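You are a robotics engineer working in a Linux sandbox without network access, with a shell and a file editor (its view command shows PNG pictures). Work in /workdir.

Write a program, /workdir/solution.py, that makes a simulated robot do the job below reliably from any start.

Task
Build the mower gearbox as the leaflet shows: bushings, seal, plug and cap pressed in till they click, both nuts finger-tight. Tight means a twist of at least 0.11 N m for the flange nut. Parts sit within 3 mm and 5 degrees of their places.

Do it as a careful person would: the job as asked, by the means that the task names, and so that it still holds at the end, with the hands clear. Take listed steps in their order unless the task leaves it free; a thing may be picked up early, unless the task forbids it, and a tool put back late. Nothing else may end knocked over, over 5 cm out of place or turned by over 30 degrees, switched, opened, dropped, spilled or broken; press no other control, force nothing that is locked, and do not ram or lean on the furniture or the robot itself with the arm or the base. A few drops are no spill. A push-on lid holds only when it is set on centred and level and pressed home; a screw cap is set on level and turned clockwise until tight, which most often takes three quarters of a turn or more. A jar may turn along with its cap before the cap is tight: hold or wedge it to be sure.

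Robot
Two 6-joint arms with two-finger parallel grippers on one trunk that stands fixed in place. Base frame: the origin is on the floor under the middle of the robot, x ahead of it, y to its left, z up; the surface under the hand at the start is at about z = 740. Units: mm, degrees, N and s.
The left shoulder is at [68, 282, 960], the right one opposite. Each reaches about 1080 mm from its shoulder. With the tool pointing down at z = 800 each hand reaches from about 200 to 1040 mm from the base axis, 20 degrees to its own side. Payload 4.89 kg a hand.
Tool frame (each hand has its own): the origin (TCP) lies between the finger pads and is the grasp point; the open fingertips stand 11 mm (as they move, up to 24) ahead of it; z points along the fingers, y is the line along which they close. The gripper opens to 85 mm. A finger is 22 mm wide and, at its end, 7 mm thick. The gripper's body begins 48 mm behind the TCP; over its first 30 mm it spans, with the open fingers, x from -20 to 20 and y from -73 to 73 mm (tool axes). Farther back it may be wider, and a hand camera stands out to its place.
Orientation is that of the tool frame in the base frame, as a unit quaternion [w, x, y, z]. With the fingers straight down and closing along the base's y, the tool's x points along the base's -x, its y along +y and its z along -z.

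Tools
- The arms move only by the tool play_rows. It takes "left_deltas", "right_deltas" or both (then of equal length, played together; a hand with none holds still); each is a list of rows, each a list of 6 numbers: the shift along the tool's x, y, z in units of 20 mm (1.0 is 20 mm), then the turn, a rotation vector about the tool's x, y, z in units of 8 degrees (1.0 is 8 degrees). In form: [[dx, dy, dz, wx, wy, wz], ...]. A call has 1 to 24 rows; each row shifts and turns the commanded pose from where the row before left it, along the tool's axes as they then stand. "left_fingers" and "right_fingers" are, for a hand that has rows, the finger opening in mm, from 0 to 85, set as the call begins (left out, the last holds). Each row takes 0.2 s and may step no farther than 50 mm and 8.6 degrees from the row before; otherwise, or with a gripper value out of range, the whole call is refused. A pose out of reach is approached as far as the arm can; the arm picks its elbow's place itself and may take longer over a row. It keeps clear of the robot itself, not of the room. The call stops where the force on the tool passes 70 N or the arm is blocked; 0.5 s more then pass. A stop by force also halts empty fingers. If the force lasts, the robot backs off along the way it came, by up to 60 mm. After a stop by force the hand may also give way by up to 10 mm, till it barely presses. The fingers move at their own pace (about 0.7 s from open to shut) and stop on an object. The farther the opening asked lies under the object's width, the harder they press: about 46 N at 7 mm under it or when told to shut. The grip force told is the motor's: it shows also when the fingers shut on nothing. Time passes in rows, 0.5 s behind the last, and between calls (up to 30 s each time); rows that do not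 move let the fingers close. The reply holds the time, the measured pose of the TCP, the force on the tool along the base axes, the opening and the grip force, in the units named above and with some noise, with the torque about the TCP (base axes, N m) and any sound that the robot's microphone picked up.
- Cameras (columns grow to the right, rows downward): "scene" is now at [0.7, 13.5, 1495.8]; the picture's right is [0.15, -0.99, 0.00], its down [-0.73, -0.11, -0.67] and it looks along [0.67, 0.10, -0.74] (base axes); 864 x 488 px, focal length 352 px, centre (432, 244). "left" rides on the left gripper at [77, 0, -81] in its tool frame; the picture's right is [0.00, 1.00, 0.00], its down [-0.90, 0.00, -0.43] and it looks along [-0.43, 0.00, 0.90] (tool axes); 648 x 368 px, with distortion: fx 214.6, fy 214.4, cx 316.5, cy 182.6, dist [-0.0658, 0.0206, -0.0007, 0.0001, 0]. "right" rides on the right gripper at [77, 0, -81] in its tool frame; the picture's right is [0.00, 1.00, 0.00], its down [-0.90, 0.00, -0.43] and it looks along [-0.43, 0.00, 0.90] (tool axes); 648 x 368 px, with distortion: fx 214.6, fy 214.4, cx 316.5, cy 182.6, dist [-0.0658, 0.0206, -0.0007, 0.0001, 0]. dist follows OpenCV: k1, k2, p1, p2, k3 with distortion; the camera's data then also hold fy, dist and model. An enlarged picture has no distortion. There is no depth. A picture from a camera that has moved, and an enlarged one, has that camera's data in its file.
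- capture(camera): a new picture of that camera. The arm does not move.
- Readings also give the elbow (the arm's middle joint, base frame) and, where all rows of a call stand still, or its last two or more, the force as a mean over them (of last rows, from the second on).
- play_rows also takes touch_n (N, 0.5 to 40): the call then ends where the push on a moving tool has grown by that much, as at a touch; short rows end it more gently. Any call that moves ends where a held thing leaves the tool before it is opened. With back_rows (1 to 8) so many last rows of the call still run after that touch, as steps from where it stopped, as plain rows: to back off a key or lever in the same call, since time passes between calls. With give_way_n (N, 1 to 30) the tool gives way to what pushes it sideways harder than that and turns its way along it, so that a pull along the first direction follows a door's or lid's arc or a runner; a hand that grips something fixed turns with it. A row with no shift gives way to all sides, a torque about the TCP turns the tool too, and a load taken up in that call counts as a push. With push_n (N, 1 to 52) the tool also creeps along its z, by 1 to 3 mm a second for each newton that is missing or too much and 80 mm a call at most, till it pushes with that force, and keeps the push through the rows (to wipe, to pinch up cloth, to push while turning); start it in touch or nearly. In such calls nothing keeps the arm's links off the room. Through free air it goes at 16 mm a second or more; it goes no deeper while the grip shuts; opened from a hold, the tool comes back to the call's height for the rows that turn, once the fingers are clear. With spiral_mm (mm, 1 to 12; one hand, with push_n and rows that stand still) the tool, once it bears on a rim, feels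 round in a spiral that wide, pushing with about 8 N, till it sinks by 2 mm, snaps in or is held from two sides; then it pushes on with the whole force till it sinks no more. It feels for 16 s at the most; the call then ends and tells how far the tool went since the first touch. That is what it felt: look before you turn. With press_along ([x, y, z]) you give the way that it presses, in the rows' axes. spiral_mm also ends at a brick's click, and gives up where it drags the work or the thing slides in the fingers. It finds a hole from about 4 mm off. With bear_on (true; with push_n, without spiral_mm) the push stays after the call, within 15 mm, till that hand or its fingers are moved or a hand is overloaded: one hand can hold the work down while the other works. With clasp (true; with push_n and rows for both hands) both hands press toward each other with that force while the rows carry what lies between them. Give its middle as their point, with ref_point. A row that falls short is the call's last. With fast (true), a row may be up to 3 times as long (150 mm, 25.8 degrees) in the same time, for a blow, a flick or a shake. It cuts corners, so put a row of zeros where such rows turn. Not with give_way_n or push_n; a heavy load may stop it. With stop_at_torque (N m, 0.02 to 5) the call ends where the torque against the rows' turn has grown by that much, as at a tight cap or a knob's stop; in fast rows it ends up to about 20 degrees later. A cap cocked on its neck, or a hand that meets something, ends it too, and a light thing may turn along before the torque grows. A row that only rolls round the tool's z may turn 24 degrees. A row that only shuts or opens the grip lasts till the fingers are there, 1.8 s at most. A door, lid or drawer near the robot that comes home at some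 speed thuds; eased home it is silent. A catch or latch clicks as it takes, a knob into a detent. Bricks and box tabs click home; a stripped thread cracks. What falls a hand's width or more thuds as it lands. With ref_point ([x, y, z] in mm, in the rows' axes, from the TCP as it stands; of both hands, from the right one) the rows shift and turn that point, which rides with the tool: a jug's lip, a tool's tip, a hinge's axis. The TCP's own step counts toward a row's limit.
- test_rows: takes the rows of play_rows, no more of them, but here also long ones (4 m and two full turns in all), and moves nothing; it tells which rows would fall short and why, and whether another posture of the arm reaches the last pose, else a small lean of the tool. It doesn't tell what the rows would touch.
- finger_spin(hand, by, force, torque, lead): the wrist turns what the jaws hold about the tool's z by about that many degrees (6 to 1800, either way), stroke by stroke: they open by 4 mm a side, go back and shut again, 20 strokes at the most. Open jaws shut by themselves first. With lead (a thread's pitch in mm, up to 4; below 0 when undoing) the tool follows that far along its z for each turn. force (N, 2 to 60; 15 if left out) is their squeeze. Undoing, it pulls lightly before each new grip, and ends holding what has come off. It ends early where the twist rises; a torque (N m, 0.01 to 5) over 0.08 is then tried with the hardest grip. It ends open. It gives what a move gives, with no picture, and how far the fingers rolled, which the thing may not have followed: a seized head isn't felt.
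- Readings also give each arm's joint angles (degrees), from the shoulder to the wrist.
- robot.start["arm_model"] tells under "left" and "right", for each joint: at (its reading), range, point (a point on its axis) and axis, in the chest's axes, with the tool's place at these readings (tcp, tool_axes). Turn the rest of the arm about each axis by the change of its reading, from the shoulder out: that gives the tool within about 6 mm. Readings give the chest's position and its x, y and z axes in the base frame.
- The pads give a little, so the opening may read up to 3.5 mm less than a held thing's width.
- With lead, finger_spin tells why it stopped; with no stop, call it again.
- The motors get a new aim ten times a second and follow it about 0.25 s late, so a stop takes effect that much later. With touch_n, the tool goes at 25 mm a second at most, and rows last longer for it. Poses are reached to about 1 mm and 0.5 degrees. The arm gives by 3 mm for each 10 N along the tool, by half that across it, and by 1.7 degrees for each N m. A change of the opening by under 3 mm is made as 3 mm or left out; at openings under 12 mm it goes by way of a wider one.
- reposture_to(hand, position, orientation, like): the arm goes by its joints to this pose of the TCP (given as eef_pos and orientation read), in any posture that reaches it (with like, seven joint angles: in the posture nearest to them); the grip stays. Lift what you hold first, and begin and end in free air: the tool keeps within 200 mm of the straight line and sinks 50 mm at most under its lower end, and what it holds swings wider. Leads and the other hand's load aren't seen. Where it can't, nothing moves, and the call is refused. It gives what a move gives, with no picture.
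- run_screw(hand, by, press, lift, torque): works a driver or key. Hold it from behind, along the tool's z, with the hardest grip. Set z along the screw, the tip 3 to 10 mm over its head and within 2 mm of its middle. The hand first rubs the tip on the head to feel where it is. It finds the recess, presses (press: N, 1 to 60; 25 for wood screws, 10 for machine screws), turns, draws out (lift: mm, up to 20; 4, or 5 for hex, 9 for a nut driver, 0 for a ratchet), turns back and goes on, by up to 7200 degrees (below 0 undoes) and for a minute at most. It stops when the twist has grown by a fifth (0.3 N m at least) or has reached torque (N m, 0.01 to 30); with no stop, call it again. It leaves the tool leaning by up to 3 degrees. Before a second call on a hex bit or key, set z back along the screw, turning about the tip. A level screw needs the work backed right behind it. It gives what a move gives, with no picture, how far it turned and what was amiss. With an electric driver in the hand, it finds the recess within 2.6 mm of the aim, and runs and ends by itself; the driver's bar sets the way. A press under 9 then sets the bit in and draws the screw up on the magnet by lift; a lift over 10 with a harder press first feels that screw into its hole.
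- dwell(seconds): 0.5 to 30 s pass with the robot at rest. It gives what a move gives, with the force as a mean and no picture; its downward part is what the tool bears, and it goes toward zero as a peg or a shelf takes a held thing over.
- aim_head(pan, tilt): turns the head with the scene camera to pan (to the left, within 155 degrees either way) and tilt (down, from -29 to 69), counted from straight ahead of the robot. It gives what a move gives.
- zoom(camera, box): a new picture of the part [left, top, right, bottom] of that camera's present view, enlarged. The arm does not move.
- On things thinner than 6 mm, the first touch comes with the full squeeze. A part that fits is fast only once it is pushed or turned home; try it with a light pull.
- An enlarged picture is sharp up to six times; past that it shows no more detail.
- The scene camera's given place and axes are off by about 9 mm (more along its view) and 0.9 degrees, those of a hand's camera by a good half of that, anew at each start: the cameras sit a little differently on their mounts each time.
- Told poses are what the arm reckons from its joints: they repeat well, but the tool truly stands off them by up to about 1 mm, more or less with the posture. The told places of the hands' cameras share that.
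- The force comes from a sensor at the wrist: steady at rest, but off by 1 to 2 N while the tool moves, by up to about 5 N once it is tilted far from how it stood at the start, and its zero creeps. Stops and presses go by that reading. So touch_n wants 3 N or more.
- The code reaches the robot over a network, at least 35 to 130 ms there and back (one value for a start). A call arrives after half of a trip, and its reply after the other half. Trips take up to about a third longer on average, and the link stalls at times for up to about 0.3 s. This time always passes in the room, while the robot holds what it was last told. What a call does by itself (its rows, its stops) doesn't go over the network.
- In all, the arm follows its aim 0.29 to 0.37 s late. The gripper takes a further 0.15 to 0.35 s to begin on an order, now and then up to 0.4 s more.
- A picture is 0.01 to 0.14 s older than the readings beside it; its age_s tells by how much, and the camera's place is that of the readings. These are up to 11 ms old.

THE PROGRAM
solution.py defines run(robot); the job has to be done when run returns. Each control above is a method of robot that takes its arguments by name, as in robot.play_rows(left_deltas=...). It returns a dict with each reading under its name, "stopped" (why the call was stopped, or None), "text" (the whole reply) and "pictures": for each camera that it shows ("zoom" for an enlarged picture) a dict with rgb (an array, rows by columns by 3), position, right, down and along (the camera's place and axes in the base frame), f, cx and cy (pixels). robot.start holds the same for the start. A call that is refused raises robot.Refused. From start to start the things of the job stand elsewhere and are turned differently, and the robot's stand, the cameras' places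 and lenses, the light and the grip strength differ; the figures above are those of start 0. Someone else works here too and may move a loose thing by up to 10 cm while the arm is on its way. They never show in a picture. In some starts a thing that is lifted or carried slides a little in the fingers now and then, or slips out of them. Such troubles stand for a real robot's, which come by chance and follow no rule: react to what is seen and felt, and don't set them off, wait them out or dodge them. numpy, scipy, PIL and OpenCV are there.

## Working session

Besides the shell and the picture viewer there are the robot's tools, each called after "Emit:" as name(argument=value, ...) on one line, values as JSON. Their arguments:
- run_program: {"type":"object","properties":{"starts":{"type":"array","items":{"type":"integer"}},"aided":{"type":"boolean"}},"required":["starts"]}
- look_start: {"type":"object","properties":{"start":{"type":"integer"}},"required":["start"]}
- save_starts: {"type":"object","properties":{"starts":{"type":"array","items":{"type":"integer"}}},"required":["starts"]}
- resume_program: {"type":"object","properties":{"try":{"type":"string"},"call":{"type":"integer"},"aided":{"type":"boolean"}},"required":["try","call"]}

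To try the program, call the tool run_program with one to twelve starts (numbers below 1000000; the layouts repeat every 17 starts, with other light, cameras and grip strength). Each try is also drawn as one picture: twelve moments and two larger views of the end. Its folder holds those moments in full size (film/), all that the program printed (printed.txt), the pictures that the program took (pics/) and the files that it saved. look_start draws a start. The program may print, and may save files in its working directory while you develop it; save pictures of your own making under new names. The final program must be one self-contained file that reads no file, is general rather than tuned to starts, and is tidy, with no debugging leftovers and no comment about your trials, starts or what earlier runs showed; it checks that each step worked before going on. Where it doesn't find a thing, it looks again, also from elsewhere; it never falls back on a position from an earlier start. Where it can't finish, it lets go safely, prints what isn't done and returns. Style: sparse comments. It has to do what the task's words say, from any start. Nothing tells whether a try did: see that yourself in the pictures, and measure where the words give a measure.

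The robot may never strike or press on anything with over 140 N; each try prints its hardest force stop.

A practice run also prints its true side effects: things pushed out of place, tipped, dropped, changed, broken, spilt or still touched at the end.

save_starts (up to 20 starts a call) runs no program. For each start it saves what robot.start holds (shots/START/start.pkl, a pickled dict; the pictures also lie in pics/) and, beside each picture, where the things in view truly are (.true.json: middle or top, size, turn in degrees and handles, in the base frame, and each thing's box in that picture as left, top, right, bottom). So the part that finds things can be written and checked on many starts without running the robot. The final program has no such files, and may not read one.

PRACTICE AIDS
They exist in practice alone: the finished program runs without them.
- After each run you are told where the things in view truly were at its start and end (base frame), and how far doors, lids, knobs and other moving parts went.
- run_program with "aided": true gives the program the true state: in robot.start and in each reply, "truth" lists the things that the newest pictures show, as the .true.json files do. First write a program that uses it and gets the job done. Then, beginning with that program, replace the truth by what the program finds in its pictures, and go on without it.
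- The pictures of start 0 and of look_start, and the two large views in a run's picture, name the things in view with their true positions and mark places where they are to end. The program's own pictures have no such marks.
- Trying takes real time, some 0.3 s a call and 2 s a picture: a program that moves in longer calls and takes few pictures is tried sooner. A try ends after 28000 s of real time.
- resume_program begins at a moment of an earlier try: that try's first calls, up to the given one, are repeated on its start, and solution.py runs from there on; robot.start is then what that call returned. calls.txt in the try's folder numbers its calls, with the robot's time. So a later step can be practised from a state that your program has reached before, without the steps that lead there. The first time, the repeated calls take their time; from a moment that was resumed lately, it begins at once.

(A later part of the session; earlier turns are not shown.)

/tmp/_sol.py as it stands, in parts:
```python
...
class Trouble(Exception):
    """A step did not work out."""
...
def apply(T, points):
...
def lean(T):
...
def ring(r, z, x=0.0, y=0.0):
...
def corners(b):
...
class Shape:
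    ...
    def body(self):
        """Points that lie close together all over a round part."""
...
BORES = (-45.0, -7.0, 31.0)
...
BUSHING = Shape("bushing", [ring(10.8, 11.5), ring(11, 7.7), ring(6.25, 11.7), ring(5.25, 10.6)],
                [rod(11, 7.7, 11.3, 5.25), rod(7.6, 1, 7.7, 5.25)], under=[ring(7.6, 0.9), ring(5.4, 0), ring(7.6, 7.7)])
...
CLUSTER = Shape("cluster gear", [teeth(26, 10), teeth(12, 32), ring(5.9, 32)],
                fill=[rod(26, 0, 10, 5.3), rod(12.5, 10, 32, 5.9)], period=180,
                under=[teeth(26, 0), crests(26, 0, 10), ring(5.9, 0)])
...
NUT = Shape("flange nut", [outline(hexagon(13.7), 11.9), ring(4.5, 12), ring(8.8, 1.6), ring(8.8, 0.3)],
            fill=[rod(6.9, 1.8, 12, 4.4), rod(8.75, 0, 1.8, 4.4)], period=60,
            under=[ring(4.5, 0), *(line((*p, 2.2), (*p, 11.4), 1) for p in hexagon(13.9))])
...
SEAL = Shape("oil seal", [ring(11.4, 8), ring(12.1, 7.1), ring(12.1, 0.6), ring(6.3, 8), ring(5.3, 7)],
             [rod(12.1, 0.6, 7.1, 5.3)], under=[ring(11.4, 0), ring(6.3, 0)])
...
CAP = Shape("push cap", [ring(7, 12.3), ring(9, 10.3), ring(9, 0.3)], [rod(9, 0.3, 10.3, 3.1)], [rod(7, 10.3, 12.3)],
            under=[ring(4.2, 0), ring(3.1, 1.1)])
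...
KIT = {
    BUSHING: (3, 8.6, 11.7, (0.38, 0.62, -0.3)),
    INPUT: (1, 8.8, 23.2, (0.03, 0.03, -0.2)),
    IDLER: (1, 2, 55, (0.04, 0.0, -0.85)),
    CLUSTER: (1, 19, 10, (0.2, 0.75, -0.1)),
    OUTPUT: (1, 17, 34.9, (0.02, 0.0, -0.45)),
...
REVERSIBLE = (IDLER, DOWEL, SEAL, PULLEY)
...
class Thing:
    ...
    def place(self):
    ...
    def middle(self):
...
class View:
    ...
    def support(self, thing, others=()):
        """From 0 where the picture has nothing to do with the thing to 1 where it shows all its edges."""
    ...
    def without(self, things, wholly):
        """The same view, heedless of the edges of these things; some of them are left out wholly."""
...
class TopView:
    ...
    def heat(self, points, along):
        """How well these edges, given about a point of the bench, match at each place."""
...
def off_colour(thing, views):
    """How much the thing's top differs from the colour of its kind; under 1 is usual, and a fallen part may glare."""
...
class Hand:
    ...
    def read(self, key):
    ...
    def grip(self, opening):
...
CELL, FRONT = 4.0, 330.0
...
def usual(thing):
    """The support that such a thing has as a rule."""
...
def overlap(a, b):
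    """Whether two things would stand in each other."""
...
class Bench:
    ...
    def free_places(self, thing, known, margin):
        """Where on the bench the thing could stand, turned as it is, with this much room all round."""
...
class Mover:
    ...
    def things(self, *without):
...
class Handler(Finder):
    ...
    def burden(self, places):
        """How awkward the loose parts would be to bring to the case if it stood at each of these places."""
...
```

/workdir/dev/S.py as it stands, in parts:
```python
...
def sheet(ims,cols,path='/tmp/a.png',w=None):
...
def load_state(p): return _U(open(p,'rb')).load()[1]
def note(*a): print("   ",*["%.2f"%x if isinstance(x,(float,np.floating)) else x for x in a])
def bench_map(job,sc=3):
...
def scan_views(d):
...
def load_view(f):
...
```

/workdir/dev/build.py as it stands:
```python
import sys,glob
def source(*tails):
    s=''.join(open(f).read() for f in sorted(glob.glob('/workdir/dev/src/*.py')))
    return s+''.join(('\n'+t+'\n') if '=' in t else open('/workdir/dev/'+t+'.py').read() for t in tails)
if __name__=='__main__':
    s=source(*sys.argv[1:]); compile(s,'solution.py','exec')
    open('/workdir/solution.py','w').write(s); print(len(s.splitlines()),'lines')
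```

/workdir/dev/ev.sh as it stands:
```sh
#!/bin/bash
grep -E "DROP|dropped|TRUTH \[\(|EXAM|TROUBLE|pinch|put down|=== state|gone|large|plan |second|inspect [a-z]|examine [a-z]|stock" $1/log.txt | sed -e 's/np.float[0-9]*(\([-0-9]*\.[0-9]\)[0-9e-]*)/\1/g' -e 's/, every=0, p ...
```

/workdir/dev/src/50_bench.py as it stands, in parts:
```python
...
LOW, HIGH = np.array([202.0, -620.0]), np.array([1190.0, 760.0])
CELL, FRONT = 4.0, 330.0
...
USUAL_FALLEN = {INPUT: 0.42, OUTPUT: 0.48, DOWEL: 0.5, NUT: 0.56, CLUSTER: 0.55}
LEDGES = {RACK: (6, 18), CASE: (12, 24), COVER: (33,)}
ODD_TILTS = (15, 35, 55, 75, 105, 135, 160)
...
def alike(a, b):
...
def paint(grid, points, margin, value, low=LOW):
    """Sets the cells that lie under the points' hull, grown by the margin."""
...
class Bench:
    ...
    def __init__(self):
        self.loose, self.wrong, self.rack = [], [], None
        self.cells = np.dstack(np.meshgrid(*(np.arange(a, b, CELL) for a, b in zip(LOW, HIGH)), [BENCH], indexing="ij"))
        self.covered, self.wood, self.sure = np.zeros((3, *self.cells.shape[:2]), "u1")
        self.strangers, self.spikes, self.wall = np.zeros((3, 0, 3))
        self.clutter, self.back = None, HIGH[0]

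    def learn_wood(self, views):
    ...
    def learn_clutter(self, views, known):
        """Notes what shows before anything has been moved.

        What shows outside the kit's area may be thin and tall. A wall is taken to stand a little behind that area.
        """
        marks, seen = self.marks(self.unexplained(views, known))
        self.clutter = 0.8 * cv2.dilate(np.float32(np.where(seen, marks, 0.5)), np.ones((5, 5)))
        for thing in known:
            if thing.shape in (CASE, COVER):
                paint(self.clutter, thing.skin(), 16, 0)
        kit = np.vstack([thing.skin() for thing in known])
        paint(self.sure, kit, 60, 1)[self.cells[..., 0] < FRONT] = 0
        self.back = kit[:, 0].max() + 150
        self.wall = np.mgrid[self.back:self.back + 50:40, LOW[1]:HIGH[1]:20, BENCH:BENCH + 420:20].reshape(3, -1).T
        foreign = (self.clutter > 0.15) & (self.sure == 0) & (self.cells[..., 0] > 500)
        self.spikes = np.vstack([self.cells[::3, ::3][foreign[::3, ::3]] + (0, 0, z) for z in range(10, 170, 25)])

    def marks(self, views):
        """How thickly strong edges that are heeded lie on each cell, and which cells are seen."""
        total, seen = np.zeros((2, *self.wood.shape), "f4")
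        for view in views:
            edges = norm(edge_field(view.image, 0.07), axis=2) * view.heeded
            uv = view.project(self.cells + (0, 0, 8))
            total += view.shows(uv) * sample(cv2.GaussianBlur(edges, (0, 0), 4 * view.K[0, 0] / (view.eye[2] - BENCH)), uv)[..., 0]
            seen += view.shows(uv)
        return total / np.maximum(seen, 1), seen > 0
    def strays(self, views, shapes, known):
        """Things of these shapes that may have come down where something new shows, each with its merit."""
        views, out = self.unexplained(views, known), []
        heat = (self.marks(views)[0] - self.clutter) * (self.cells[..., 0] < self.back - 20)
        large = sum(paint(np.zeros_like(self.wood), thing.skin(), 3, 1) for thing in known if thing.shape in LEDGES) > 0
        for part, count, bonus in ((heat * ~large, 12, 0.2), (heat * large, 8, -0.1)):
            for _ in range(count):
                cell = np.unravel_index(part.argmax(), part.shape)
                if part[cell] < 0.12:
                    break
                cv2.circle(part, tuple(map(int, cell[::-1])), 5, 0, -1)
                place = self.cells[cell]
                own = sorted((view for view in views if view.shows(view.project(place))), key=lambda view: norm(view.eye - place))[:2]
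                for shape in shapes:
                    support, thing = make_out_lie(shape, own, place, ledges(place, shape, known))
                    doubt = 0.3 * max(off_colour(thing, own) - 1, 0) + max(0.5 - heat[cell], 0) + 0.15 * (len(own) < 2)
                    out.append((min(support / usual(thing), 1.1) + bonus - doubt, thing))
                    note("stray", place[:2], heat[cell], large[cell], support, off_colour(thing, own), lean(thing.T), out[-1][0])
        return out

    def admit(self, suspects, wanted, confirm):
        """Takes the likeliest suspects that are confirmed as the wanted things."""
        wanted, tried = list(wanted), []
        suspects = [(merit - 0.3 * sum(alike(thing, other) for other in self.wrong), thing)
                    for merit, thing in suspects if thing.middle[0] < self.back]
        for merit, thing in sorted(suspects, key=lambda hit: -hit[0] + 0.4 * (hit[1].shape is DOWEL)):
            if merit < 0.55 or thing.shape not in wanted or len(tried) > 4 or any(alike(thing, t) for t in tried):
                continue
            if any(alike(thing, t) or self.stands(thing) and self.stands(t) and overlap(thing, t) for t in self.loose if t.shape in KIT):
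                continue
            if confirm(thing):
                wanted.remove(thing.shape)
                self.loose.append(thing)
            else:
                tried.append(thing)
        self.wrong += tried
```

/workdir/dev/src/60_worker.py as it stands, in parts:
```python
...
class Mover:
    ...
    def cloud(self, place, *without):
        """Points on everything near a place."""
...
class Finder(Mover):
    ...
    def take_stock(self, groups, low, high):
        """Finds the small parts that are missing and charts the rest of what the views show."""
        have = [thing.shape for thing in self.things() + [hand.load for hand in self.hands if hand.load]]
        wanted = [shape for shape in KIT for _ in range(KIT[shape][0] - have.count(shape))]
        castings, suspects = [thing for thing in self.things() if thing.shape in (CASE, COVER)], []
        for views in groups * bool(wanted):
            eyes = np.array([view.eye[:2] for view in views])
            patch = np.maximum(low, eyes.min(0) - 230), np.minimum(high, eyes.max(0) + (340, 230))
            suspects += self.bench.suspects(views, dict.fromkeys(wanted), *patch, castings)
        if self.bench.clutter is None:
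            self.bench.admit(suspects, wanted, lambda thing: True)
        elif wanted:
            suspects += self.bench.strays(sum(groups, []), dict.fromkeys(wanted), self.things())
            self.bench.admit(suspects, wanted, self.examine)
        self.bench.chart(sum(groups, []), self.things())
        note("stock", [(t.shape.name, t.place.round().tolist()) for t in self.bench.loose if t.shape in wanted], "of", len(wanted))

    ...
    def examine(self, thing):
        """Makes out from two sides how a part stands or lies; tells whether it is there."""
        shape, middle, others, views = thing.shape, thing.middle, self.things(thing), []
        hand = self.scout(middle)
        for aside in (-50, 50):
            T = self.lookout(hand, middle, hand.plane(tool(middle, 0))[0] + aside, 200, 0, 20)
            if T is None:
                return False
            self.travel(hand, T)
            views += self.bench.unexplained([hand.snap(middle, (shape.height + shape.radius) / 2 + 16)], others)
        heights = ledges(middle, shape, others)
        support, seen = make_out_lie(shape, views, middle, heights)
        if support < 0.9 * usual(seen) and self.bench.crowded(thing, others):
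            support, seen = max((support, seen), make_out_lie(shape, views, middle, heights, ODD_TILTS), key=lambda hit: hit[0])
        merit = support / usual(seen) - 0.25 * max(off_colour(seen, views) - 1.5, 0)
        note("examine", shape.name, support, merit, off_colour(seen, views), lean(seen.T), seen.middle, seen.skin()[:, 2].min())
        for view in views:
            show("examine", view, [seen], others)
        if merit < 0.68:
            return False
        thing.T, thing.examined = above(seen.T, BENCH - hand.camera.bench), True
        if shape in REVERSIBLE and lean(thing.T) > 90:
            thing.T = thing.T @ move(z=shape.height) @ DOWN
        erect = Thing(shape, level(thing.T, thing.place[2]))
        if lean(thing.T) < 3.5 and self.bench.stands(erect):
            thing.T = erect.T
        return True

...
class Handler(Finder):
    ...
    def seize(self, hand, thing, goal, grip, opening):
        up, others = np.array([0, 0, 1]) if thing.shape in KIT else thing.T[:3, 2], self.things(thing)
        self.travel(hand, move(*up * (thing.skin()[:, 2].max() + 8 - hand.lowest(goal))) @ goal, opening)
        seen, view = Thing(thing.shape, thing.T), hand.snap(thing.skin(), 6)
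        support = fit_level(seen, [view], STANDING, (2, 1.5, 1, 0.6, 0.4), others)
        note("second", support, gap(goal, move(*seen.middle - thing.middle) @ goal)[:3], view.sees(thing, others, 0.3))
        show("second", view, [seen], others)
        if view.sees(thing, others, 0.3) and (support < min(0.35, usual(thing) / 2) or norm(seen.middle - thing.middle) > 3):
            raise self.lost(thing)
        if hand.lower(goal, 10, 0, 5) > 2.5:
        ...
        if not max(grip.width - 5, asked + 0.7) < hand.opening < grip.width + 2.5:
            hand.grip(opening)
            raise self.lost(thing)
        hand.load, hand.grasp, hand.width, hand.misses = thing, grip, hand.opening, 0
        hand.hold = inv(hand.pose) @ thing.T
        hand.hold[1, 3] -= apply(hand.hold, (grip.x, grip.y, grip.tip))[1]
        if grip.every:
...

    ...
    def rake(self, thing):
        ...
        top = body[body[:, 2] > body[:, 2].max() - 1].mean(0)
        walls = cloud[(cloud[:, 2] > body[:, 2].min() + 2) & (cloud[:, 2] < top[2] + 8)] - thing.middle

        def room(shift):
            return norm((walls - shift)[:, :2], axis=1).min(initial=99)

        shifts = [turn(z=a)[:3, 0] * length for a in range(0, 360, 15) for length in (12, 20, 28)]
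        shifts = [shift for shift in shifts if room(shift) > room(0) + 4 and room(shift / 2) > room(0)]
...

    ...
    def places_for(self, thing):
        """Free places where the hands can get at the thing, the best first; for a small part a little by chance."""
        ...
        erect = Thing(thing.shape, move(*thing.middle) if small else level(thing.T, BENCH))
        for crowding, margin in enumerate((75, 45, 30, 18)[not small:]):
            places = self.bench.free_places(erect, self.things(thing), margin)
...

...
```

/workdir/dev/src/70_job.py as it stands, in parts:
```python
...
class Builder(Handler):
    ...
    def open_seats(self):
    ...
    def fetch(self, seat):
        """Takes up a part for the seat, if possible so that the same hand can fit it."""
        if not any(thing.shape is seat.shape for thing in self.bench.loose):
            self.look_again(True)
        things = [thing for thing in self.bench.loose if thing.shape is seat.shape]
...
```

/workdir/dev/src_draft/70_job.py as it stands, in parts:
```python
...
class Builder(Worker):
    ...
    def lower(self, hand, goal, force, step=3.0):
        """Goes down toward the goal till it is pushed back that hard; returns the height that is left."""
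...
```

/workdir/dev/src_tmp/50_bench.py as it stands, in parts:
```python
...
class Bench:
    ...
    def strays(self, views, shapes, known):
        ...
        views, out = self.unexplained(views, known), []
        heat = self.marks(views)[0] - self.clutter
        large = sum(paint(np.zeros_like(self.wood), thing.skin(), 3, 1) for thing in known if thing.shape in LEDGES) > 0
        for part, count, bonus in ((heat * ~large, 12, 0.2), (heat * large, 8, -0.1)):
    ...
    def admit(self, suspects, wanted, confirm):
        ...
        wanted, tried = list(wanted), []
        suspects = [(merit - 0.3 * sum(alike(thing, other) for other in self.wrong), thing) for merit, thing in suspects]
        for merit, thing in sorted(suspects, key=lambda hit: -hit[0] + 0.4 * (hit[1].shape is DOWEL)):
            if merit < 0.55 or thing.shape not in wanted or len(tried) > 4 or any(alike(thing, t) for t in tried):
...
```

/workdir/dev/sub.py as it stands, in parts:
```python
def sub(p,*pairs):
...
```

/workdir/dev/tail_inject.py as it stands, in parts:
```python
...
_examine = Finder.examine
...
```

```bash
cd /workdir; for s in 63 65; do echo == $s; grep -E "calibrated|bench |stock|burden|rake" runs/022_start$s/log.txt | cut -c1-200; dev/ev.sh runs/022_start$s 170 | grep -v stock; done; echo == 76; grep -E "DROP|dropped|TRUTH \[\(|EXAM|TROUBLE|pinch|put down|=== state|gone|large|plan |inspect [a-z]|rake|case [0-9]|lower|push|spiral|press|burden|verify" runs/022_start76/log.txt | cut -c1-170 | head -70
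```

```text
== 63
      calibrated left case 0.94 [ 2.42  0.61  0.84 -0.08 -0.39  0.33] 740.77 [0.1  0.08]
      calibrated right case 0.93 [ 0.43  3.2  -4.06 -0.31  0.13 -0.1 ] 739.62 [0.05 0.04]
      stock [('push cap', [788.0, 150.0, 741.0]), ('oil seal', [582.0, -225.0, 740.0]), ('vent plug', [700.0, -371.0, 740.0]), ('bushing', [912.0, 41.0, 740.0]), ('pulley', [829.0, 423.0, 741.0]), ('f
      bench right 0.58 740.20
      bench left -0.07 740.70
      burden [3.8 1.8] [[693.61  73.38 740.87]
      stock [('bushing', [912.0, 41.0, 740.0]), ('bushing', [998.0, 228.0, 741.0]), ('bushing', [707.0, 19.0, 753.0])] of 1
      rake bushing [-14.    24.25   0.  ] 0
      rake bushing [-14.    24.25   0.  ] 0
=== state -1 at call 63
      inspect case 0.97 [ 0.01 -0.29  0.87] 0.00
=== state 0 at call 65
      plan bushing left 14.26 330.00 0 40 [602.    48.64 739.62]
      inspect bushing 0.97 [-0.42 -1.    1.09] 0.00
      second 0.83 [-0.57  0.04  0.18] True
      view 2 second
DROP nasty bushing at [706.04  19.19 840.46] in case [-51.5 -20.5  24. ]
      TROUBLE injected slip 
      dropped bushing [706.08  19.22 834.61]
      examine bushing 0.84 0.99 0.42 0.00 [706.54  19.11 759.11] 753.26
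EXAM bushing True lean=0 [706.54  19.11 758.41] true=[([707.0, 20.0, 758.0], 0)]
      examine bushing 0.83 0.98 0.41 0.00 [704.8   19.57 759.35] 753.50
EXAM bushing True lean=0 [704.8   19.57 758.65] true=[([705.0, 20.0, 758.0], 0)]
      examine bushing 0.68 0.97 0.73 68.19 [697.99  32.34 762.3 ] 752.77
EXAM bushing True lean=68 [697.99  32.34 761.6 ] true=[([699.0, 33.0, 761.0], 67)]
      pinch bushing left 1.45 40.00 Grip(tip=9.5, width=21.9, x=0.1, y=0.0) 28.99 0.28
      second 0.92 [ 0.91 -0.04 -0.8 ] True
      view 13 second
      put down bushing [ 609.98 -115.99  740.72] 0.19 28.47
      examine bushing 0.90 1.06 0.51 0.00 [ 610.73 -114.94  746.58] 740.73
EXAM bushing True lean=0 [ 610.73 -114.94  746.38] true=[([611.0, -115.0, 746.0], 0)]
      plan bushing right 14.71 15.00 0 40 [ 610.73 -114.94  740.53]
      inspect bushing 0.98 [ 0.15  0.05 -0.34] 0.00
      second 0.79 [-0.61 -0.13  0.15] True
      view 19 second
=== state 1 at call 138
== 65
      calibrated left case 0.92 [-0.86  4.19  0.71 -0.55  0.63  0.23] 739.82 [0.07 0.04]
      calibrated right cover 0.88 [ 2.35 -2.08 -3.06 -0.15  0.18 -0.28] 739.50 [0.1  0.05]
      stock [('push cap', [714.0, 144.0, 740.0]), ('bushing', [640.0, 217.0, 740.0]), ('pulley', [772.0, 313.0, 740.0]), ('oil seal', [937.0, -229.0, 740.0]), ('vent plug', [936.0, -113.0, 740.0]), ('
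      bench right 0.90 740.40
      bench left 1.58 741.40
      burden [115.    0.6] [[825.07  46.61 741.66]
      stock [] of 0
      burden [4.3 0.6] [[536.63 288.48 747.33]
=== state -1 at call 63
      inspect case 0.93 [ 0.46 -1.37  1.66] 0.00
      plan case right 7.49 72.70 0 85 [825.07  46.61 741.66]
      inspect case 0.93 [-0.56  1.61 -1.45] 0.00
      second 0.95 [ 0.02  0.17 -0.03] True
      view 2 second
DROP nasty case at [540.2  288.73 876.8 ] in case [  0.89   0.42 -69.3 ]
      TROUBLE injected slip 
      dropped case [540.26 288.76 841.3 ]
      gone case [540.26 288.76 740.4 ]
      large 0.78 [533.76 290.04 740.  ] -117.97
TRUTH [('gear case', [531.0, 291.0, 781.0], 9), ('bronze bushing', [556.0, 238.0, 747.0], 9)]
      inspect case 0.94 [ 2.86 -1.56  7.33] 9.63
      plan case left 12.59 61.92 0 85 [536.63 288.48 747.33]
      inspect case 0.94 [-0.04 -0.13 -0.47] 9.62
      second 0.95 [-0.09  0.44 -0.19] True
      view 6 second
      put down case [730.   -8.  741.4] 0.00 0.04
=== state 0 at call 100
      plan bushing left 13.45 315.00 0 40 [640.   217.15 739.82]
      inspect bushing 0.97 [-0.16 -0.08  1.59] 0.00
      second 0.76 [-0.26  0.31 -0.04] True
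      view 10 second
=== state 1 at call 120
== 76
      calibrated left case 0.92 [ 5.68  0.13  1.34 -0.39  0.4  -0.23] 738.78 [0.12 0.1 ]
      stock [('bushing', [807.0, 31.0, 740.0]), ('oil seal', [629.0, 23.0, 739.0]), ('vent plug', [857.0, 140.0, 739.0]), ('push cap', [738.0, 318.0, 739.0]), ('bushing',
      lower 0.21 [-0.01  0.45 -0.21 -0.17 -0.28 -0.23]
#57 t=106.6 r=265  push_n=6 right=4 [705.8, 64.4, 764.0] F[-1.0, -0.1, 7.3] w0.0 
      lower 1.12 [-0.66  0.39 -1.12  0.22 -0.13 -0.06]
#62 t=121.0 r=305  push_n=6 left=4 [718.7, 208.3, 763.3] F[-1.5, 0.4, 6.2] w0.0 
=== state -1 at call 63
      inspect case 0.92 [ 0.1  -0.01  0.02] 0.00
      burden [115.] [[865.38 212.06 740.02]]
=== state 0 at call 65
      plan bushing left 12.50 345.00 0 40 [807.    31.   740.49]
      inspect bushing 0.92 [ 0.74 -0.15 -0.61] 0.00
      lower -0.46 [-0.45  0.48  0.46  0.03  0.23  0.06]
      case 0.95 [ 0.14  0.03 -0.15  0.    0.    0.01] [865.53 212.09 739.75]
DROP nasty bushing at [813.12 194.01 839.43] in case [-51.5 -20.5  24. ]
      TROUBLE injected slip 
      dropped bushing [813.14 194.   833.58]
EXAM bushing True lean=0 [812.43 194.19 758.61] true=[([812.0, 193.0, 758.0], 0)]
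      rake bushing [19.8 19.8  0. ] 0
      lower -0.62 [0.05 0.19 0.62 0.   0.   0.  ]
#89 t=204.5 r=601  push_n=5 left=10 [834.8, 217.1, 780.6] F[0.5, -0.9, -0.5] w0.0 
EXAM bushing False lean=0 [824.3  206.06 758.61] true=[([818.0, 212.0, 759.0], 102)]
      TROUBLE the bushing is not where it was 
EXAM bushing False lean=0 [1114.1   119.17  746.46] true=[]
EXAM bushing False lean=0 [760.   600.59 745.75] true=[]
TRUTH [('bronze bushing', [818.0, 212.0, 759.0], 102)]
      plan bushing left 15.84 15.00 0 40 [585.   437.07 738.78]
      inspect bushing 0.96 [0.4  0.49 1.11] 0.00
      lower -0.27 [ 0.38  0.14  0.27 -0.03  0.23 -0.06]
      case 0.92 [ 0.07 -0.08 -0.17  0.    0.    0.  ] [865.59 212.01 739.73]
      lower 2.31 [-0.45 -0.38 -2.31  0.04  0.    0.06]
      lower 9.70 [ 0.4   0.41 -9.7   0.    0.23  0.04]
#154 t=335.2 r=1199  push_n=50 left=12 [822.5, 213.7, 775.0] F[-9.6, 3.7, 48.9] w21.6 
      press bushing -4.30 False
#155 t=340.1 r=1239  push_n=52 left=20 [822.5, 213.7, 775.0] F[-10.6, 3.9, 53.1] w21.6 
      press bushing -4.30 False
      TROUBLE the bushing did not click 
TRUTH [('bronze bushing', [816.0, 212.0, 759.0], 108), ('bronze bushing', [820.0, 215.0, 773.0], 6)]
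      case 0.87 [-2.33  1.16  0.05  0.    0.   -0.24] [863.76 212.85 739.95]
      verify bushing 0.19 [ 0.09 -0.2  -1.05  0.    0.    0.  ]
      view 22 verify
      case 0.91 [0.15 0.47 0.03 0.   0.   0.02] [863.93 213.31 739.93]
      verify bushing 0.18 [-0.6   0.36 -0.52 -0.01 -0.    0.  ]
      view 24 verify
      TROUBLE the bushing is not where it was 
EXAM bushing True lean=6 [820.12 216.08 774.07] true=[([816.0, 212.0, 759.0], 107), ([820.0, 215.0, 773.0], 5)]
EXAM bushing False lean=67 [966.92 222.77 749.31] true=[([993.0, 216.0, 746.0], 0)]
EXAM bushing False lean=180 [969.31 260.86 745.76] true=[([993.0, 216.0, 746.0], 0)]
TRUTH [('bronze bushing', [816.0, 212.0, 759.0], 107), ('bronze bushing', [820.0, 215.0, 773.0], 5)]
      pinch bushing left 5.18 0.00 Grip(tip=np.float64(9.510135113191268), width=np.float32(22.18494), every=0, phase=0, x=np.float64(-0.008168258403998152), y=np.float64
      lower 0.20 [-0.1  -0.41 -0.2  -0.11  0.    0.11]
      put down bushing [634.37 135.79 740.29] 4.14 3.90
      lower 1.05 [ 0.21 -1.06 -1.07 -0.08  0.12 -0.22]
EXAM bushing True lean=0 [635.1  135.18 746.18] true=[([635.0, 135.0, 746.0], 0)]
      plan bushing left 14.68 345.00 0 40 [635.1  135.18 740.33]
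      inspect bushing 0.97 [-0.29 -0.4  -0.38] 0.00
      lower -0.33 [-0.46  0.55  0.33  0.1  -0.13 -0.05]
      case 0.93 [-0.02 -0.27 -0.15  0.    0.   -0.  ] [863.9  213.04 739.75]
      lower 9.01 [-1.34 -0.67 -9.01  0.23 -0.45  0.01]
#210 t=472.8 r=1839  push_n=12 left=5 [821.0, 214.6, 782.9] F[2.4, -1.2, 10.6] w20.9 
      push 8.61 [-1.63 -0.56 -8.61  0.01 -0.22  0.01]
#211 t=489.8 r=1955  push_n=12 spiral_mm=3 left=12 [821.5, 213.8, 777.8] F[0.0, -1.4, 8.6] w20.9 the left tool went since the first touch: [0.5, -0.9, -5.2]
      spiral 3.51 [-2.16 -1.33 -3.5  -0.11 -0.21  0.81]
      lower 5.70 [-0.08  1.07 -5.7   0.24  0.22 -0.57]
#216 t=499.1 r=2005  push_n=50 left=12 [824.3, 216.0, 775.1] F[-4.2, 4.6, 51.4] w20.9 
      press bushing -4.20 False
#217 t=503.9 r=2037  push_n=52 left=20 [824.3, 216.0, 775.1] F[-4.1, 4.8, 51.5] w20.9 
      press bushing -4.20 False
      TROUBLE the bushing did not click 
TRUTH [('bronze bushing', [806.0, 213.0, 759.0], 103), ('bronze bushing', [823.0, 212.0, 762.0], 77)]
```

```bash
cd /workdir; grep -n "examine bushing" runs/022_start76/log.txt | head -4; ls runs/022_start76/v | grep pkl | head -20 | tr '\n' ' '; cat > /tmp/m1.py <<'E'
exec(open('/workdir/dev/S.py').read())
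job=load_state('/workdir/runs/022_start76/state_0.pkl'); a=bench_map(job,2)
fs=sorted(glob.glob('/workdir/runs/022_start76/v/*_examine.jpg'))[2:4]
b=np.vstack([cv2.resize(cv2.imread(f),(440,250)) for f in fs])
h=max(a.shape[0],b.shape[0]); pad=lambda i: np.vstack([i,np.zeros((h-i.shape[0],i.shape[1],3),'u1')])
cv2.imwrite('/tmp/a.png',np.hstack([pad(a),pad(b)]))
B=job.bench
for m in (45,30,18,10):
    P=B.free_places(job.case,job.things(job.case),m); print(m,len(P), len(P) and job.burden(P).min())
E
python3 /tmp/m1.py
```

```text
97:      examine bushing 0.83 0.98 0.40 0.00 [812.43 194.19 758.51] 752.66
111:      examine bushing 0.40 0.57 0.57 102.15 [818.32 212.24 758.74] 746.83
151:      examine bushing 0.33 0.30 1.86 0.00 [1108.65   98.94  745.67] 739.82
157:      examine bushing 0.43 0.62 1.49 158.07 [760.63 602.47 748.32] 739.05
000_inspect.pkl 001_inspect.pkl 002_second.pkl 003_learn.pkl 004_case.pkl 005_wide.pkl 006_wide.pkl 007_examine.pkl 008_examine.pkl 009_examine.pkl 010_examine.pkl 011_examine.pkl 012_examine.pkl 013_examine.pkl 014_examine.pkl 015_inspect.pkl 016_second.pkl 017_learn.pkl 018_load.pkl 019_case.pkl 45 0 0
30 0 0
18 0 0
10 24 0.8999999999999999
```

View /tmp/a.png

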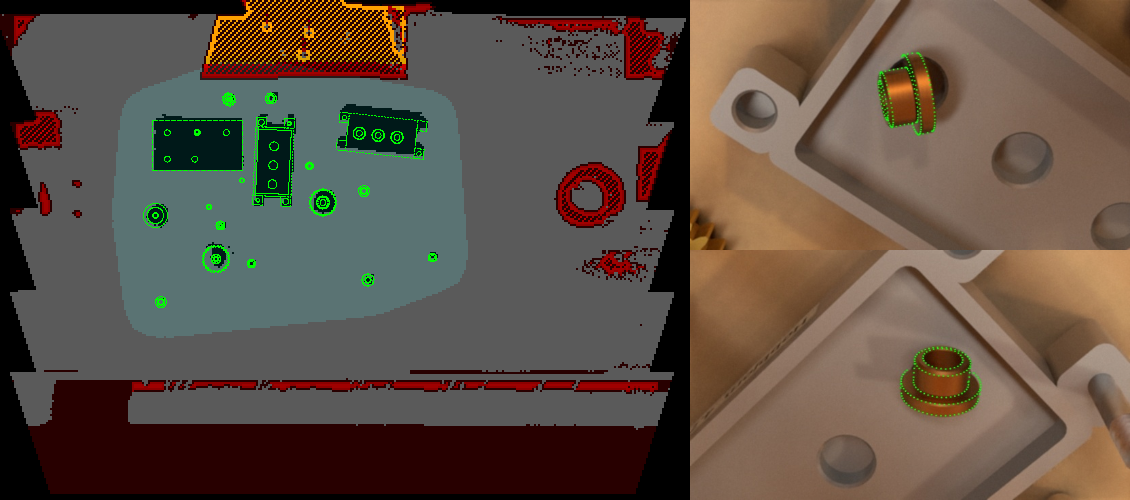

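```bash
cd /workdir; cat > /tmp/x1.py <<'E'
exec(open('/workdir/dev/S.py').read())
import re,ast
rows=[]
for d in sorted(glob.glob('/workdir/runs/02[0-9]_start*')):
    try: job=load_state(d+'/state_-1.pkl')
    except Exception: continue
    cl=job.bench.clutter; low=job.bench.cells[0,0,:2]; L=open(d+'/log.txt').read().split('\n')
    for k,l in enumerate(L):
        m=re.match(r'\s+examine ([a-z ]+) ([-\d.]+) ([-\d.]+) ([-\d.]+) ([-\d.]+) \[',l)
        if not m or not L[k+3].startswith('EXAM'): continue
        V=[load_view(d+'/v/%03d_examine.pkl'%int(L[k+j].split()[1])) for j in (1,2)]; t=V[0][1][0]; o=V[0][2]
        vs=[v[0].without(o,[x for x in o if x.shape in KIT and x.place[2]<747 and not overlap(x,job.case)]) for v in V]
        raw=np.mean([v.support(t) for v in vs]); tr=ast.literal_eval(L[k+3].split('true=')[1])
        dist=min([norm(t.middle-c) for c,_ in tr],default=99); tl=min([min(abs(lean(t.T)-a),abs(180-lean(t.T)-a) if t.shape in REVERSIBLE else 999) for c,a in tr if norm(t.middle-c)<dist+.1],default=99)
        ij=np.clip(np.int32((t.middle[:2]-low)/CELL),0,np.array(cl.shape)-1)
        rows.append((d[-11:],t.shape.name[:6],dist,tl,float(m[2])/usual(t),raw/usual(t),off_colour(t,vs),cl[ij[0],ij[1]],lean(t.T),'True' in L[k+3].split('lean')[0]))
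pickle.dump(rows,open('/tmp/x1.pkl','wb'))
for r in sorted(rows,key=lambda r:(r[2]<6,r[5])):
    if r[2]>6 and r[5]>0.55 or r[2]<6 and (r[5]<0.95 or r[3]>8 or r[6]>1.4 or r[7]>0.2): print(r[0],r[1],'d%.0f t%.0f pen %.2f raw %.2f off %.1f clut %.2f lean %.0f'%r[2:9],r[9])
print(len(rows),sum(r[2]<6 for r in rows))
E
python3 /tmp/x1.py
```

```text
021_start60 vent p d99 t99 pen 0.49 raw 0.56 off 0.2 clut 0.38 lean 70 False
020_start40 dowel  d99 t99 pen 0.50 raw 0.59 off 2.1 clut 0.00 lean 160 False
021_start56 dowel  d99 t99 pen 0.50 raw 0.59 off 0.6 clut 0.00 lean 158 False
021_start54 dowel  d99 t99 pen 0.50 raw 0.60 off 0.7 clut 0.41 lean 36 False
021_start54 flange d99 t99 pen 0.61 raw 0.60 off 0.7 clut 0.56 lean 180 False
021_start56 dowel  d99 t99 pen 0.52 raw 0.62 off 0.6 clut 0.00 lean 29 False
020_start40 input  d43 t54 pen 0.50 raw 0.62 off 2.3 clut 0.30 lean 54 False
021_start52 bushin d99 t99 pen 0.56 raw 0.62 off 1.7 clut 0.54 lean 159 False
020_start28 dowel  d99 t99 pen 0.51 raw 0.63 off 1.0 clut 0.40 lean 19 False
021_start56 dowel  d99 t99 pen 0.54 raw 0.64 off 1.7 clut 0.00 lean 100 False
021_start56 dowel  d99 t99 pen 0.54 raw 0.64 off 0.4 clut 0.00 lean 53 False
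021_start56 dowel  d62 t80 pen 0.54 raw 0.64 off 2.3 clut 0.00 lean 80 False
021_start56 dowel  d99 t99 pen 0.48 raw 0.64 off 1.2 clut 0.00 lean 24 False
021_start56 dowel  d99 t99 pen 0.54 raw 0.64 off 0.8 clut 0.00 lean 101 False
021_start56 dowel  d99 t99 pen 0.52 raw 0.68 off 1.4 clut 0.00 lean 103 False
021_start56 dowel  d99 t99 pen 0.52 raw 0.68 off 2.1 clut 0.00 lean 81 False
021_start56 dowel  d99 t99 pen 0.58 raw 0.68 off 1.8 clut 0.00 lean 102 False
022_start76 bushin d99 t99 pen 0.61 raw 0.69 off 1.5 clut 0.61 lean 158 False
020_start28 dowel  d99 t99 pen 0.60 raw 0.70 off 0.5 clut 0.00 lean 30 False
021_start54 dowel  d99 t99 pen 0.60 raw 0.70 off 0.3 clut 0.41 lean 107 False
021_start58 dowel  d69 t11 pen 0.54 raw 0.70 off 2.7 clut 0.00 lean 101 False
020_start28 bushin d99 t99 pen 0.66 raw 0.74 off 2.9 clut 0.32 lean 101 False
021_start60 vent p d99 t99 pen 0.67 raw 0.74 off 2.7 clut 0.61 lean 159 False
021_start56 dowel  d99 t99 pen 0.58 raw 0.75 off 1.0 clut 0.00 lean 110 False
020_start40 dowel  d99 t99 pen 0.60 raw 0.75 off 0.3 clut 0.00 lean 116 False
021_start60 vent p d99 t99 pen 0.70 raw 0.78 off 2.8 clut 0.62 lean 160 False
020_start40 dowel  d6 t2 pen 0.69 raw 0.81 off 0.8 clut 0.20 lean 2 True
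020_start40 idler  d14 t1 pen 0.72 raw 0.82 off 0.7 clut 0.14 lean 1 True
021_start56 dowel  d15 t6 pen 0.66 raw 0.82 off 0.5 clut 0.00 lean 96 False
020_start28 dowel  d99 t99 pen 0.72 raw 0.82 off 2.3 clut 0.09 lean 101 False
020_start40 dowel  d7 t2 pen 0.72 raw 0.84 off 0.8 clut 0.20 lean 2 True
021_start56 dowel  d99 t99 pen 0.76 raw 0.86 off 1.0 clut 0.54 lean 165 True
021_start56 dowel  d99 t99 pen 0.82 raw 0.92 off 3.0 clut 0.61 lean 104 False
020_start28 cluste d99 t99 pen 0.94 raw 0.94 off 0.4 clut 0.04 lean 0 True
020_start28 vent p d99 t99 pen 0.96 raw 0.96 off 0.7 clut 0.10 lean 68 True
020_start28 bushin d99 t99 pen 0.98 raw 0.97 off 0.3 clut 0.08 lean 0 True
020_start28 dowel  d99 t99 pen 1.00 raw 0.99 off 0.5 clut 0.06 lean 90 True
021_start56 dowel  d99 t99 pen 0.84 raw 1.00 off 1.1 clut 0.54 lean 162 True
020_start28 bushin d99 t99 pen 1.02 raw 1.03 off 0.3 clut 0.05 lean 0 True
021_start56 dowel  d99 t99 pen 0.92 raw 1.03 off 1.1 clut 0.54 lean 162 True
020_start28 vent p d99 t99 pen 1.04 raw 1.03 off 0.1 clut 0.06 lean 0 True
020_start28 bushin d99 t99 pen 1.05 raw 1.04 off 0.3 clut 0.05 lean 0 True
020_start28 oil se d99 t99 pen 1.08 raw 1.08 off 0.5 clut 0.07 lean 0 True
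020_start28 pulley d99 t99 pen 1.09 raw 1.10 off 0.4 clut 0.05 lean 0 True
021_start57 bushin d99 t99 pen 1.16 raw 1.15 off 0.8 clut 0.04 lean 180 True
021_start58 bushin d99 t99 pen 1.19 raw 1.18 off 0.5 clut 0.04 lean 180 True
021_start62 bushin d99 t99 pen 1.20 raw 1.20 off 0.6 clut 0.03 lean 180 True
021_start62 bushin d99 t99 pen 1.23 raw 1.23 off 0.6 clut 0.03 lean 180 True
020_start40 bushin d3 t0 pen 0.67 raw 0.67 off 0.8 clut 0.20 lean 0 False
020_start40 bushin d3 t0 pen 0.67 raw 0.67 off 0.8 clut 0.16 lean 0 False
020_start40 bushin d3 t0 pen 0.67 raw 0.67 off 0.7 clut 0.21 lean 0 False
020_start40 bushin d3 t0 pen 0.68 raw 0.68 off 0.7 clut 0.20 lean 0 False
020_start40 bushin d3 t0 pen 0.68 raw 0.68 off 0.8 clut 0.16 lean 0 False
020_start40 bushin d3 t0 pen 0.68 raw 0.68 off 0.8 clut 0.20 lean 0 False
020_start40 bushin d3 t0 pen 0.68 raw 0.68 off 0.8 clut 0.16 lean 0 True
022_start76 bushin d0 t0 pen 0.57 raw 0.68 off 0.6 clut 0.00 lean 102 False
020_start40 bushin d3 t0 pen 0.69 raw 0.69 off 0.8 clut 0.20 lean 0 True
021_start54 flange d1 t0 pen 0.71 raw 0.71 off 1.4 clut 0.09 lean 0 True
021_start55 input  d1 t0 pen 0.65 raw 0.74 off 0.4 clut 0.00 lean 0 False
021_start55 input  d1 t0 pen 0.69 raw 0.79 off 0.3 clut 0.00 lean 0 True
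022_start76 bushin d1 t2 pen 0.73 raw 0.84 off 0.7 clut 0.00 lean 105 True
021_start58 bushin d1 t0 pen 0.84 raw 0.84 off 0.8 clut 0.03 lean 67 True
021_start57 bushin d2 t1 pen 0.77 raw 0.84 off 1.1 clut 0.00 lean 73 True
021_start55 vent p d1 t0 pen 0.84 raw 0.85 off 0.2 clut 0.10 lean 68 True
021_start57 bushin d2 t0 pen 0.86 raw 0.85 off 1.0 clut 0.02 lean 67 True
020_start34 bushin d2 t0 pen 0.86 raw 0.86 off 1.1 clut 0.04 lean 67 True
021_start55 vent p d1 t0 pen 0.87 raw 0.88 off 0.2 clut 0.10 lean 68 True
021_start55 vent p d1 t0 pen 0.89 raw 0.88 off 0.2 clut 0.10 lean 68 True
021_start55 vent p d1 t0 pen 0.89 raw 0.88 off 0.2 clut 0.10 lean 68 True
021_start62 vent p d1 t0 pen 0.89 raw 0.89 off 0.2 clut 0.04 lean 90 True
021_start55 vent p d1 t0 pen 0.89 raw 0.89 off 0.2 clut 0.10 lean 68 True
021_start55 vent p d1 t0 pen 0.89 raw 0.89 off 0.2 clut 0.10 lean 68 True
021_start55 vent p d1 t0 pen 0.90 raw 0.89 off 0.3 clut 0.10 lean 68 True
021_start55 vent p d1 t0 pen 0.90 raw 0.90 off 0.3 clut 0.10 lean 68 True
021_start54 dowel  d1 t0 pen 0.90 raw 0.90 off 1.0 clut 0.18 lean 0 True
022_start76 bushin d1 t0 pen 0.90 raw 0.90 off 1.1 clut 0.06 lean 67 True
021_start62 vent p d1 t0 pen 0.91 raw 0.91 off 0.2 clut 0.00 lean 90 True
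021_start55 vent p d1 t0 pen 0.91 raw 0.91 off 0.2 clut 0.10 lean 68 True
021_start61 dowel  d1 t0 pen 0.91 raw 0.91 off 0.5 clut 0.06 lean 0 True
021_start55 vent p d1 t0 pen 0.91 raw 0.92 off 0.2 clut 0.10 lean 68 True
021_start55 vent p d1 t0 pen 0.91 raw 0.92 off 0.2 clut 0.10 lean 68 True
021_start62 bushin d1 t0 pen 0.93 raw 0.93 off 1.2 clut 0.02 lean 67 True
021_start57 vent p d0 t0 pen 0.94 raw 0.94 off 0.4 clut 0.03 lean 68 True
021_start56 input  d1 t0 pen 1.02 raw 1.02 off 1.2 clut 0.20 lean 99 True
021_start53 pulley d1 t0 pen 1.02 raw 1.02 off 0.3 clut 0.32 lean 0 True
021_start56 output d1 t0 pen 0.94 raw 1.11 off 0.8 clut 0.27 lean 47 True
227 136
```

```bash
cd /workdir; sed -n 113,150p runs/022_start76/log.txt | grep -E "stray|gone|TROUBLE" | cut -c1-120
```

```text
      TROUBLE the bushing is not where it was 
      stray [206. 236.] 0.67 False 0.38 2.78 67.00 0.06
      stray [206.  52.] 0.61 False 0.20 3.20 180.00 -0.33
      stray [1118.  272.] 0.55 False 0.51 3.42 67.00 0.05
      stray [1114.  120.] 0.48 False 0.70 1.86 0.00 0.59
      stray [1122.  252.] 0.48 False 0.51 3.42 67.00 0.03
      stray [238.  -4.] 0.47 False 0.29 3.43 67.00 -0.29
      stray [ 202. -212.] 0.41 False 0.41 3.27 67.00 -0.13
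      stray [202. 200.] 0.40 False 0.38 2.91 67.00 -0.09
      stray [842. 260.] 0.36 False 0.49 1.73 0.00 0.42
      stray [1106.  212.] 0.35 False 0.47 3.07 67.00 -0.05
      stray [202.  28.] 0.34 False 0.29 3.34 180.00 -0.39
      stray [1098.  276.] 0.32 False 0.24 2.96 180.00 -0.22
      stray [898. -28.] 0.66 True 0.37 3.28 67.00 -0.41
      stray [822. 216.] 0.57 True 0.44 0.98 0.00 0.42
      stray [902. -84.] 0.39 True 0.24 1.81 67.00 -0.11
      stray [930.  36.] 0.37 True 0.29 3.08 0.00 -0.51
      stray [894. 212.] 0.35 True 0.23 3.20 76.41 -0.58
      stray [786. 224.] 0.34 True 0.40 1.95 67.00 0.03
      stray [910.  52.] 0.33 True 0.29 3.08 0.00 -0.55
      stray [922.  -4.] 0.32 True 0.39 3.17 0.00 -0.62
```

```bash
cd /workdir; cat > /tmp/e4.py <<'E'
exec(open('/workdir/dev/sub.py').read())
sub('50_bench.py',
('''        paint(self.sure, kit, 60, 1)[self.cells[..., 0] < FRONT] = 0
        self.back = kit[:, 0].max() + 150
''','''        self.back = kit[:, 0].max() + 150
'''),
('''        foreign = (self.clutter > 0.15) & (self.sure == 0) & (self.cells[..., 0] > 500)
''','''        foreign = (self.clutter > 0.15) & (paint(np.zeros_like(self.sure), kit, 60, 1) == 0) & (self.cells[..., 0] > 500)
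'''),
('''for z in range(10, 170, 25)])
''','''for z in range(10, 170, 25)])
        paint(self.sure, corners([kit.min(0), kit.max(0)]), 60, 1)[foreign | (self.cells[..., 0] < FRONT)] = 0
        self.clutter[cv2.morphologyEx(self.covered, cv2.MORPH_OPEN, np.ones((11, 11))) > 0] = 1
        self.clutter[self.cells[..., 0] > self.back - 20] = 1

    def cluttered(self, thing):
        """A doubt about a thing that is seen where something else showed from the start."""
        cell = np.clip((thing.middle[:2] - LOW) // CELL, 0, np.subtract(self.clutter.shape, 1))
        return max(self.clutter[tuple(np.int32(cell))] - 0.25, 0)
'''),
('''        heat = (self.marks(views)[0] - self.clutter) * (self.cells[..., 0] < self.back - 20)
''','''        heat = self.marks(views)[0] - self.clutter
'''),
('''                    doubt = 0.3 * max(off_colour(thing, own) - 1, 0) + max(0.5 - heat[cell], 0) + 0.15 * (len(own) < 2)
                    out.append((min(support / usual(thing), 1.1) + bonus - doubt, thing))
''','''                    merit = min(support / usual(thing), 1.1) + bonus - max(0.5 - heat[cell], 0) - 0.15 * (len(own) < 2)
                    merit = max(merit, min(heat[cell] + 0.2, 0.62))
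                    out.append((merit - 0.3 * max(off_colour(thing, own) - 1, 0), thing))
'''),
('''        suspects = [(merit - 0.3 * sum(alike(thing, other) for other in self.wrong), thing)
                    for merit, thing in suspects if thing.middle[0] < self.back]
''','''        suspects = [(merit - 0.3 * sum(alike(thing, other) for other in self.wrong), thing) for merit, thing in suspects]
'''),
('''        self.clutter, self.back = None, HIGH[0]
''','''        self.clutter = None
'''),
('''        self.back = kit[:, 0].max() + 150
        self.wall = np.mgrid[self.back:self.back + 50:40,''','''        back = kit[:, 0].max() + 150
        self.wall = np.mgrid[back:back + 50:40,'''),
('self.cells[..., 0] > self.back - 20','self.cells[..., 0] > back - 20'),
('''LEDGES = {''','''VIVID = (BUSHING, CLUSTER, NUT, SEAL, CAP)
LEDGES = {'''))
sub('60_worker.py',
('''            self.bench.admit(suspects, wanted, self.examine)
''','''            self.bench.admit([(merit - self.bench.cluttered(thing), thing) for merit, thing in suspects], wanted, self.examine)
'''),
('''max(off_colour(seen, views) - 1.5, 0)
        note("examine"''','''max(off_colour(seen, views) - 1.5, 0) - self.bench.cluttered(seen)
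        note("examine"'''),
('if merit < 0.68:','if merit < (0.55 if shape in VIVID else 0.68):'),
('''        walls = cloud[(cloud[:, 2] > body[:, 2].min() + 2) & (cloud[:, 2] < top[2] + 8)] - thing.middle

        def room(shift):
            return norm((walls - shift)[:, :2], axis=1).min(initial=99)
''','''        walls = cloud[(cloud[:, 2] > body[:, 2].min() + 2) & (cloud[:, 2] < top[2] + 8)]
        shunned = np.vstack([walls, *(apply(self.case.T, ring(5, 0, x)[:, :3]) for x in BORES)]) - thing.middle

        def room(shift):
            return norm((shunned - shift)[:, :2], axis=1).min()
'''),
('enumerate((75, 45, 30, 18)[not small:])','enumerate((75, 45, 30, 18) if small else (45, 30, 18, 10))'))
sub('70_job.py',
('''        if not any(thing.shape is seat.shape for thing in self.bench.loose):
''','''        if sum(t.shape is seat.shape for t in self.bench.loose) < sum(s.shape is seat.shape for s in self.open_seats()):
'''),
('''        hand.grip(opening)
        hand.lower(top, 4)
''','''        hand.grip(opening)
        if hand.opening > opening + 6:
            raise Trouble(f"the {seat.shape.name} stands too high")
        hand.lower(top, 4)
'''))
E
python3 /tmp/e4.py && sed -n '/def learn_clutter/,/def marks/p' dev/src/50_bench.py; cat > /tmp/m2.py <<'E'
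exec(open('/workdir/dev/S.py').read())
ims=[]
for s in (63,65,76):
    d=f'/workdir/runs/022_start{s}'; job=load_state(d+'/state_-1.pkl'); G=scan_views(d)
    for g,h in zip(G,job.hands):
        for v in g: v.camera=h.camera
    B=job.bench; B.sure[:]=0; B.learn_clutter(sum(G,[]),job.things())
    P=job.places_for(job.case)[:1]; print(s,P,job.burden(np.array([job.case.place,*P])))
    a=bench_map(job,1); c=np.clip(B.clutter*255,0,255).astype('u1')[::-1,::-1]; ims+=[a,np.dstack([c]*3)]
sheet([ims[k] for k in (0,2,4,1,3,5)],3,w=480)
E
python3 /tmp/m2.py
```

```text
    def learn_clutter(self, views, known):
        """Notes what shows before anything has been moved.

        What shows outside the kit's area may be thin and tall. A wall is taken to stand a little behind that area.
        """
        marks, seen = self.marks(self.unexplained(views, known))
        self.clutter = 0.8 * cv2.dilate(np.float32(np.where(seen, marks, 0.5)), np.ones((5, 5)))
        for thing in known:
            if thing.shape in (CASE, COVER):
                paint(self.clutter, thing.skin(), 16, 0)
        kit = np.vstack([thing.skin() for thing in known])
        back = kit[:, 0].max() + 150
        self.wall = np.mgrid[back:back + 50:40, LOW[1]:HIGH[1]:20, BENCH:BENCH + 420:20].reshape(3, -1).T
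        foreign = (self.clutter > 0.15) & (paint(np.zeros_like(self.sure), kit, 60, 1) == 0) & (self.cells[..., 0] > 500)
        self.spikes = np.vstack([self.cells[::3, ::3][foreign[::3, ::3]] + (0, 0, z) for z in range(10, 170, 25)])
        paint(self.sure, corners([kit.min(0), kit.max(0)]), 60, 1)[foreign | (self.cells[..., 0] < FRONT)] = 0
        self.clutter[cv2.morphologyEx(self.covered, cv2.MORPH_OPEN, np.ones((11, 11))) > 0] = 1
        self.clutter[self.cells[..., 0] > back - 20] = 1

    def cluttered(self, thing):
        """A doubt about a thing that is seen where something else showed from the start."""
        cell = np.clip((thing.middle[:2] - LOW) // CELL, 0, np.subtract(self.clutter.shape, 1))
        return max(self.clutter[tuple(np.int32(cell))] - 0.25, 0)

    def marks(self, views):
63 [array([694.,  -8., 740.])] [3.8 1.8]
65 [array([ 598., -164.,  740.])] [115.    0.6]
76 [array([634., 172., 740.])] [115.    0.9]
```

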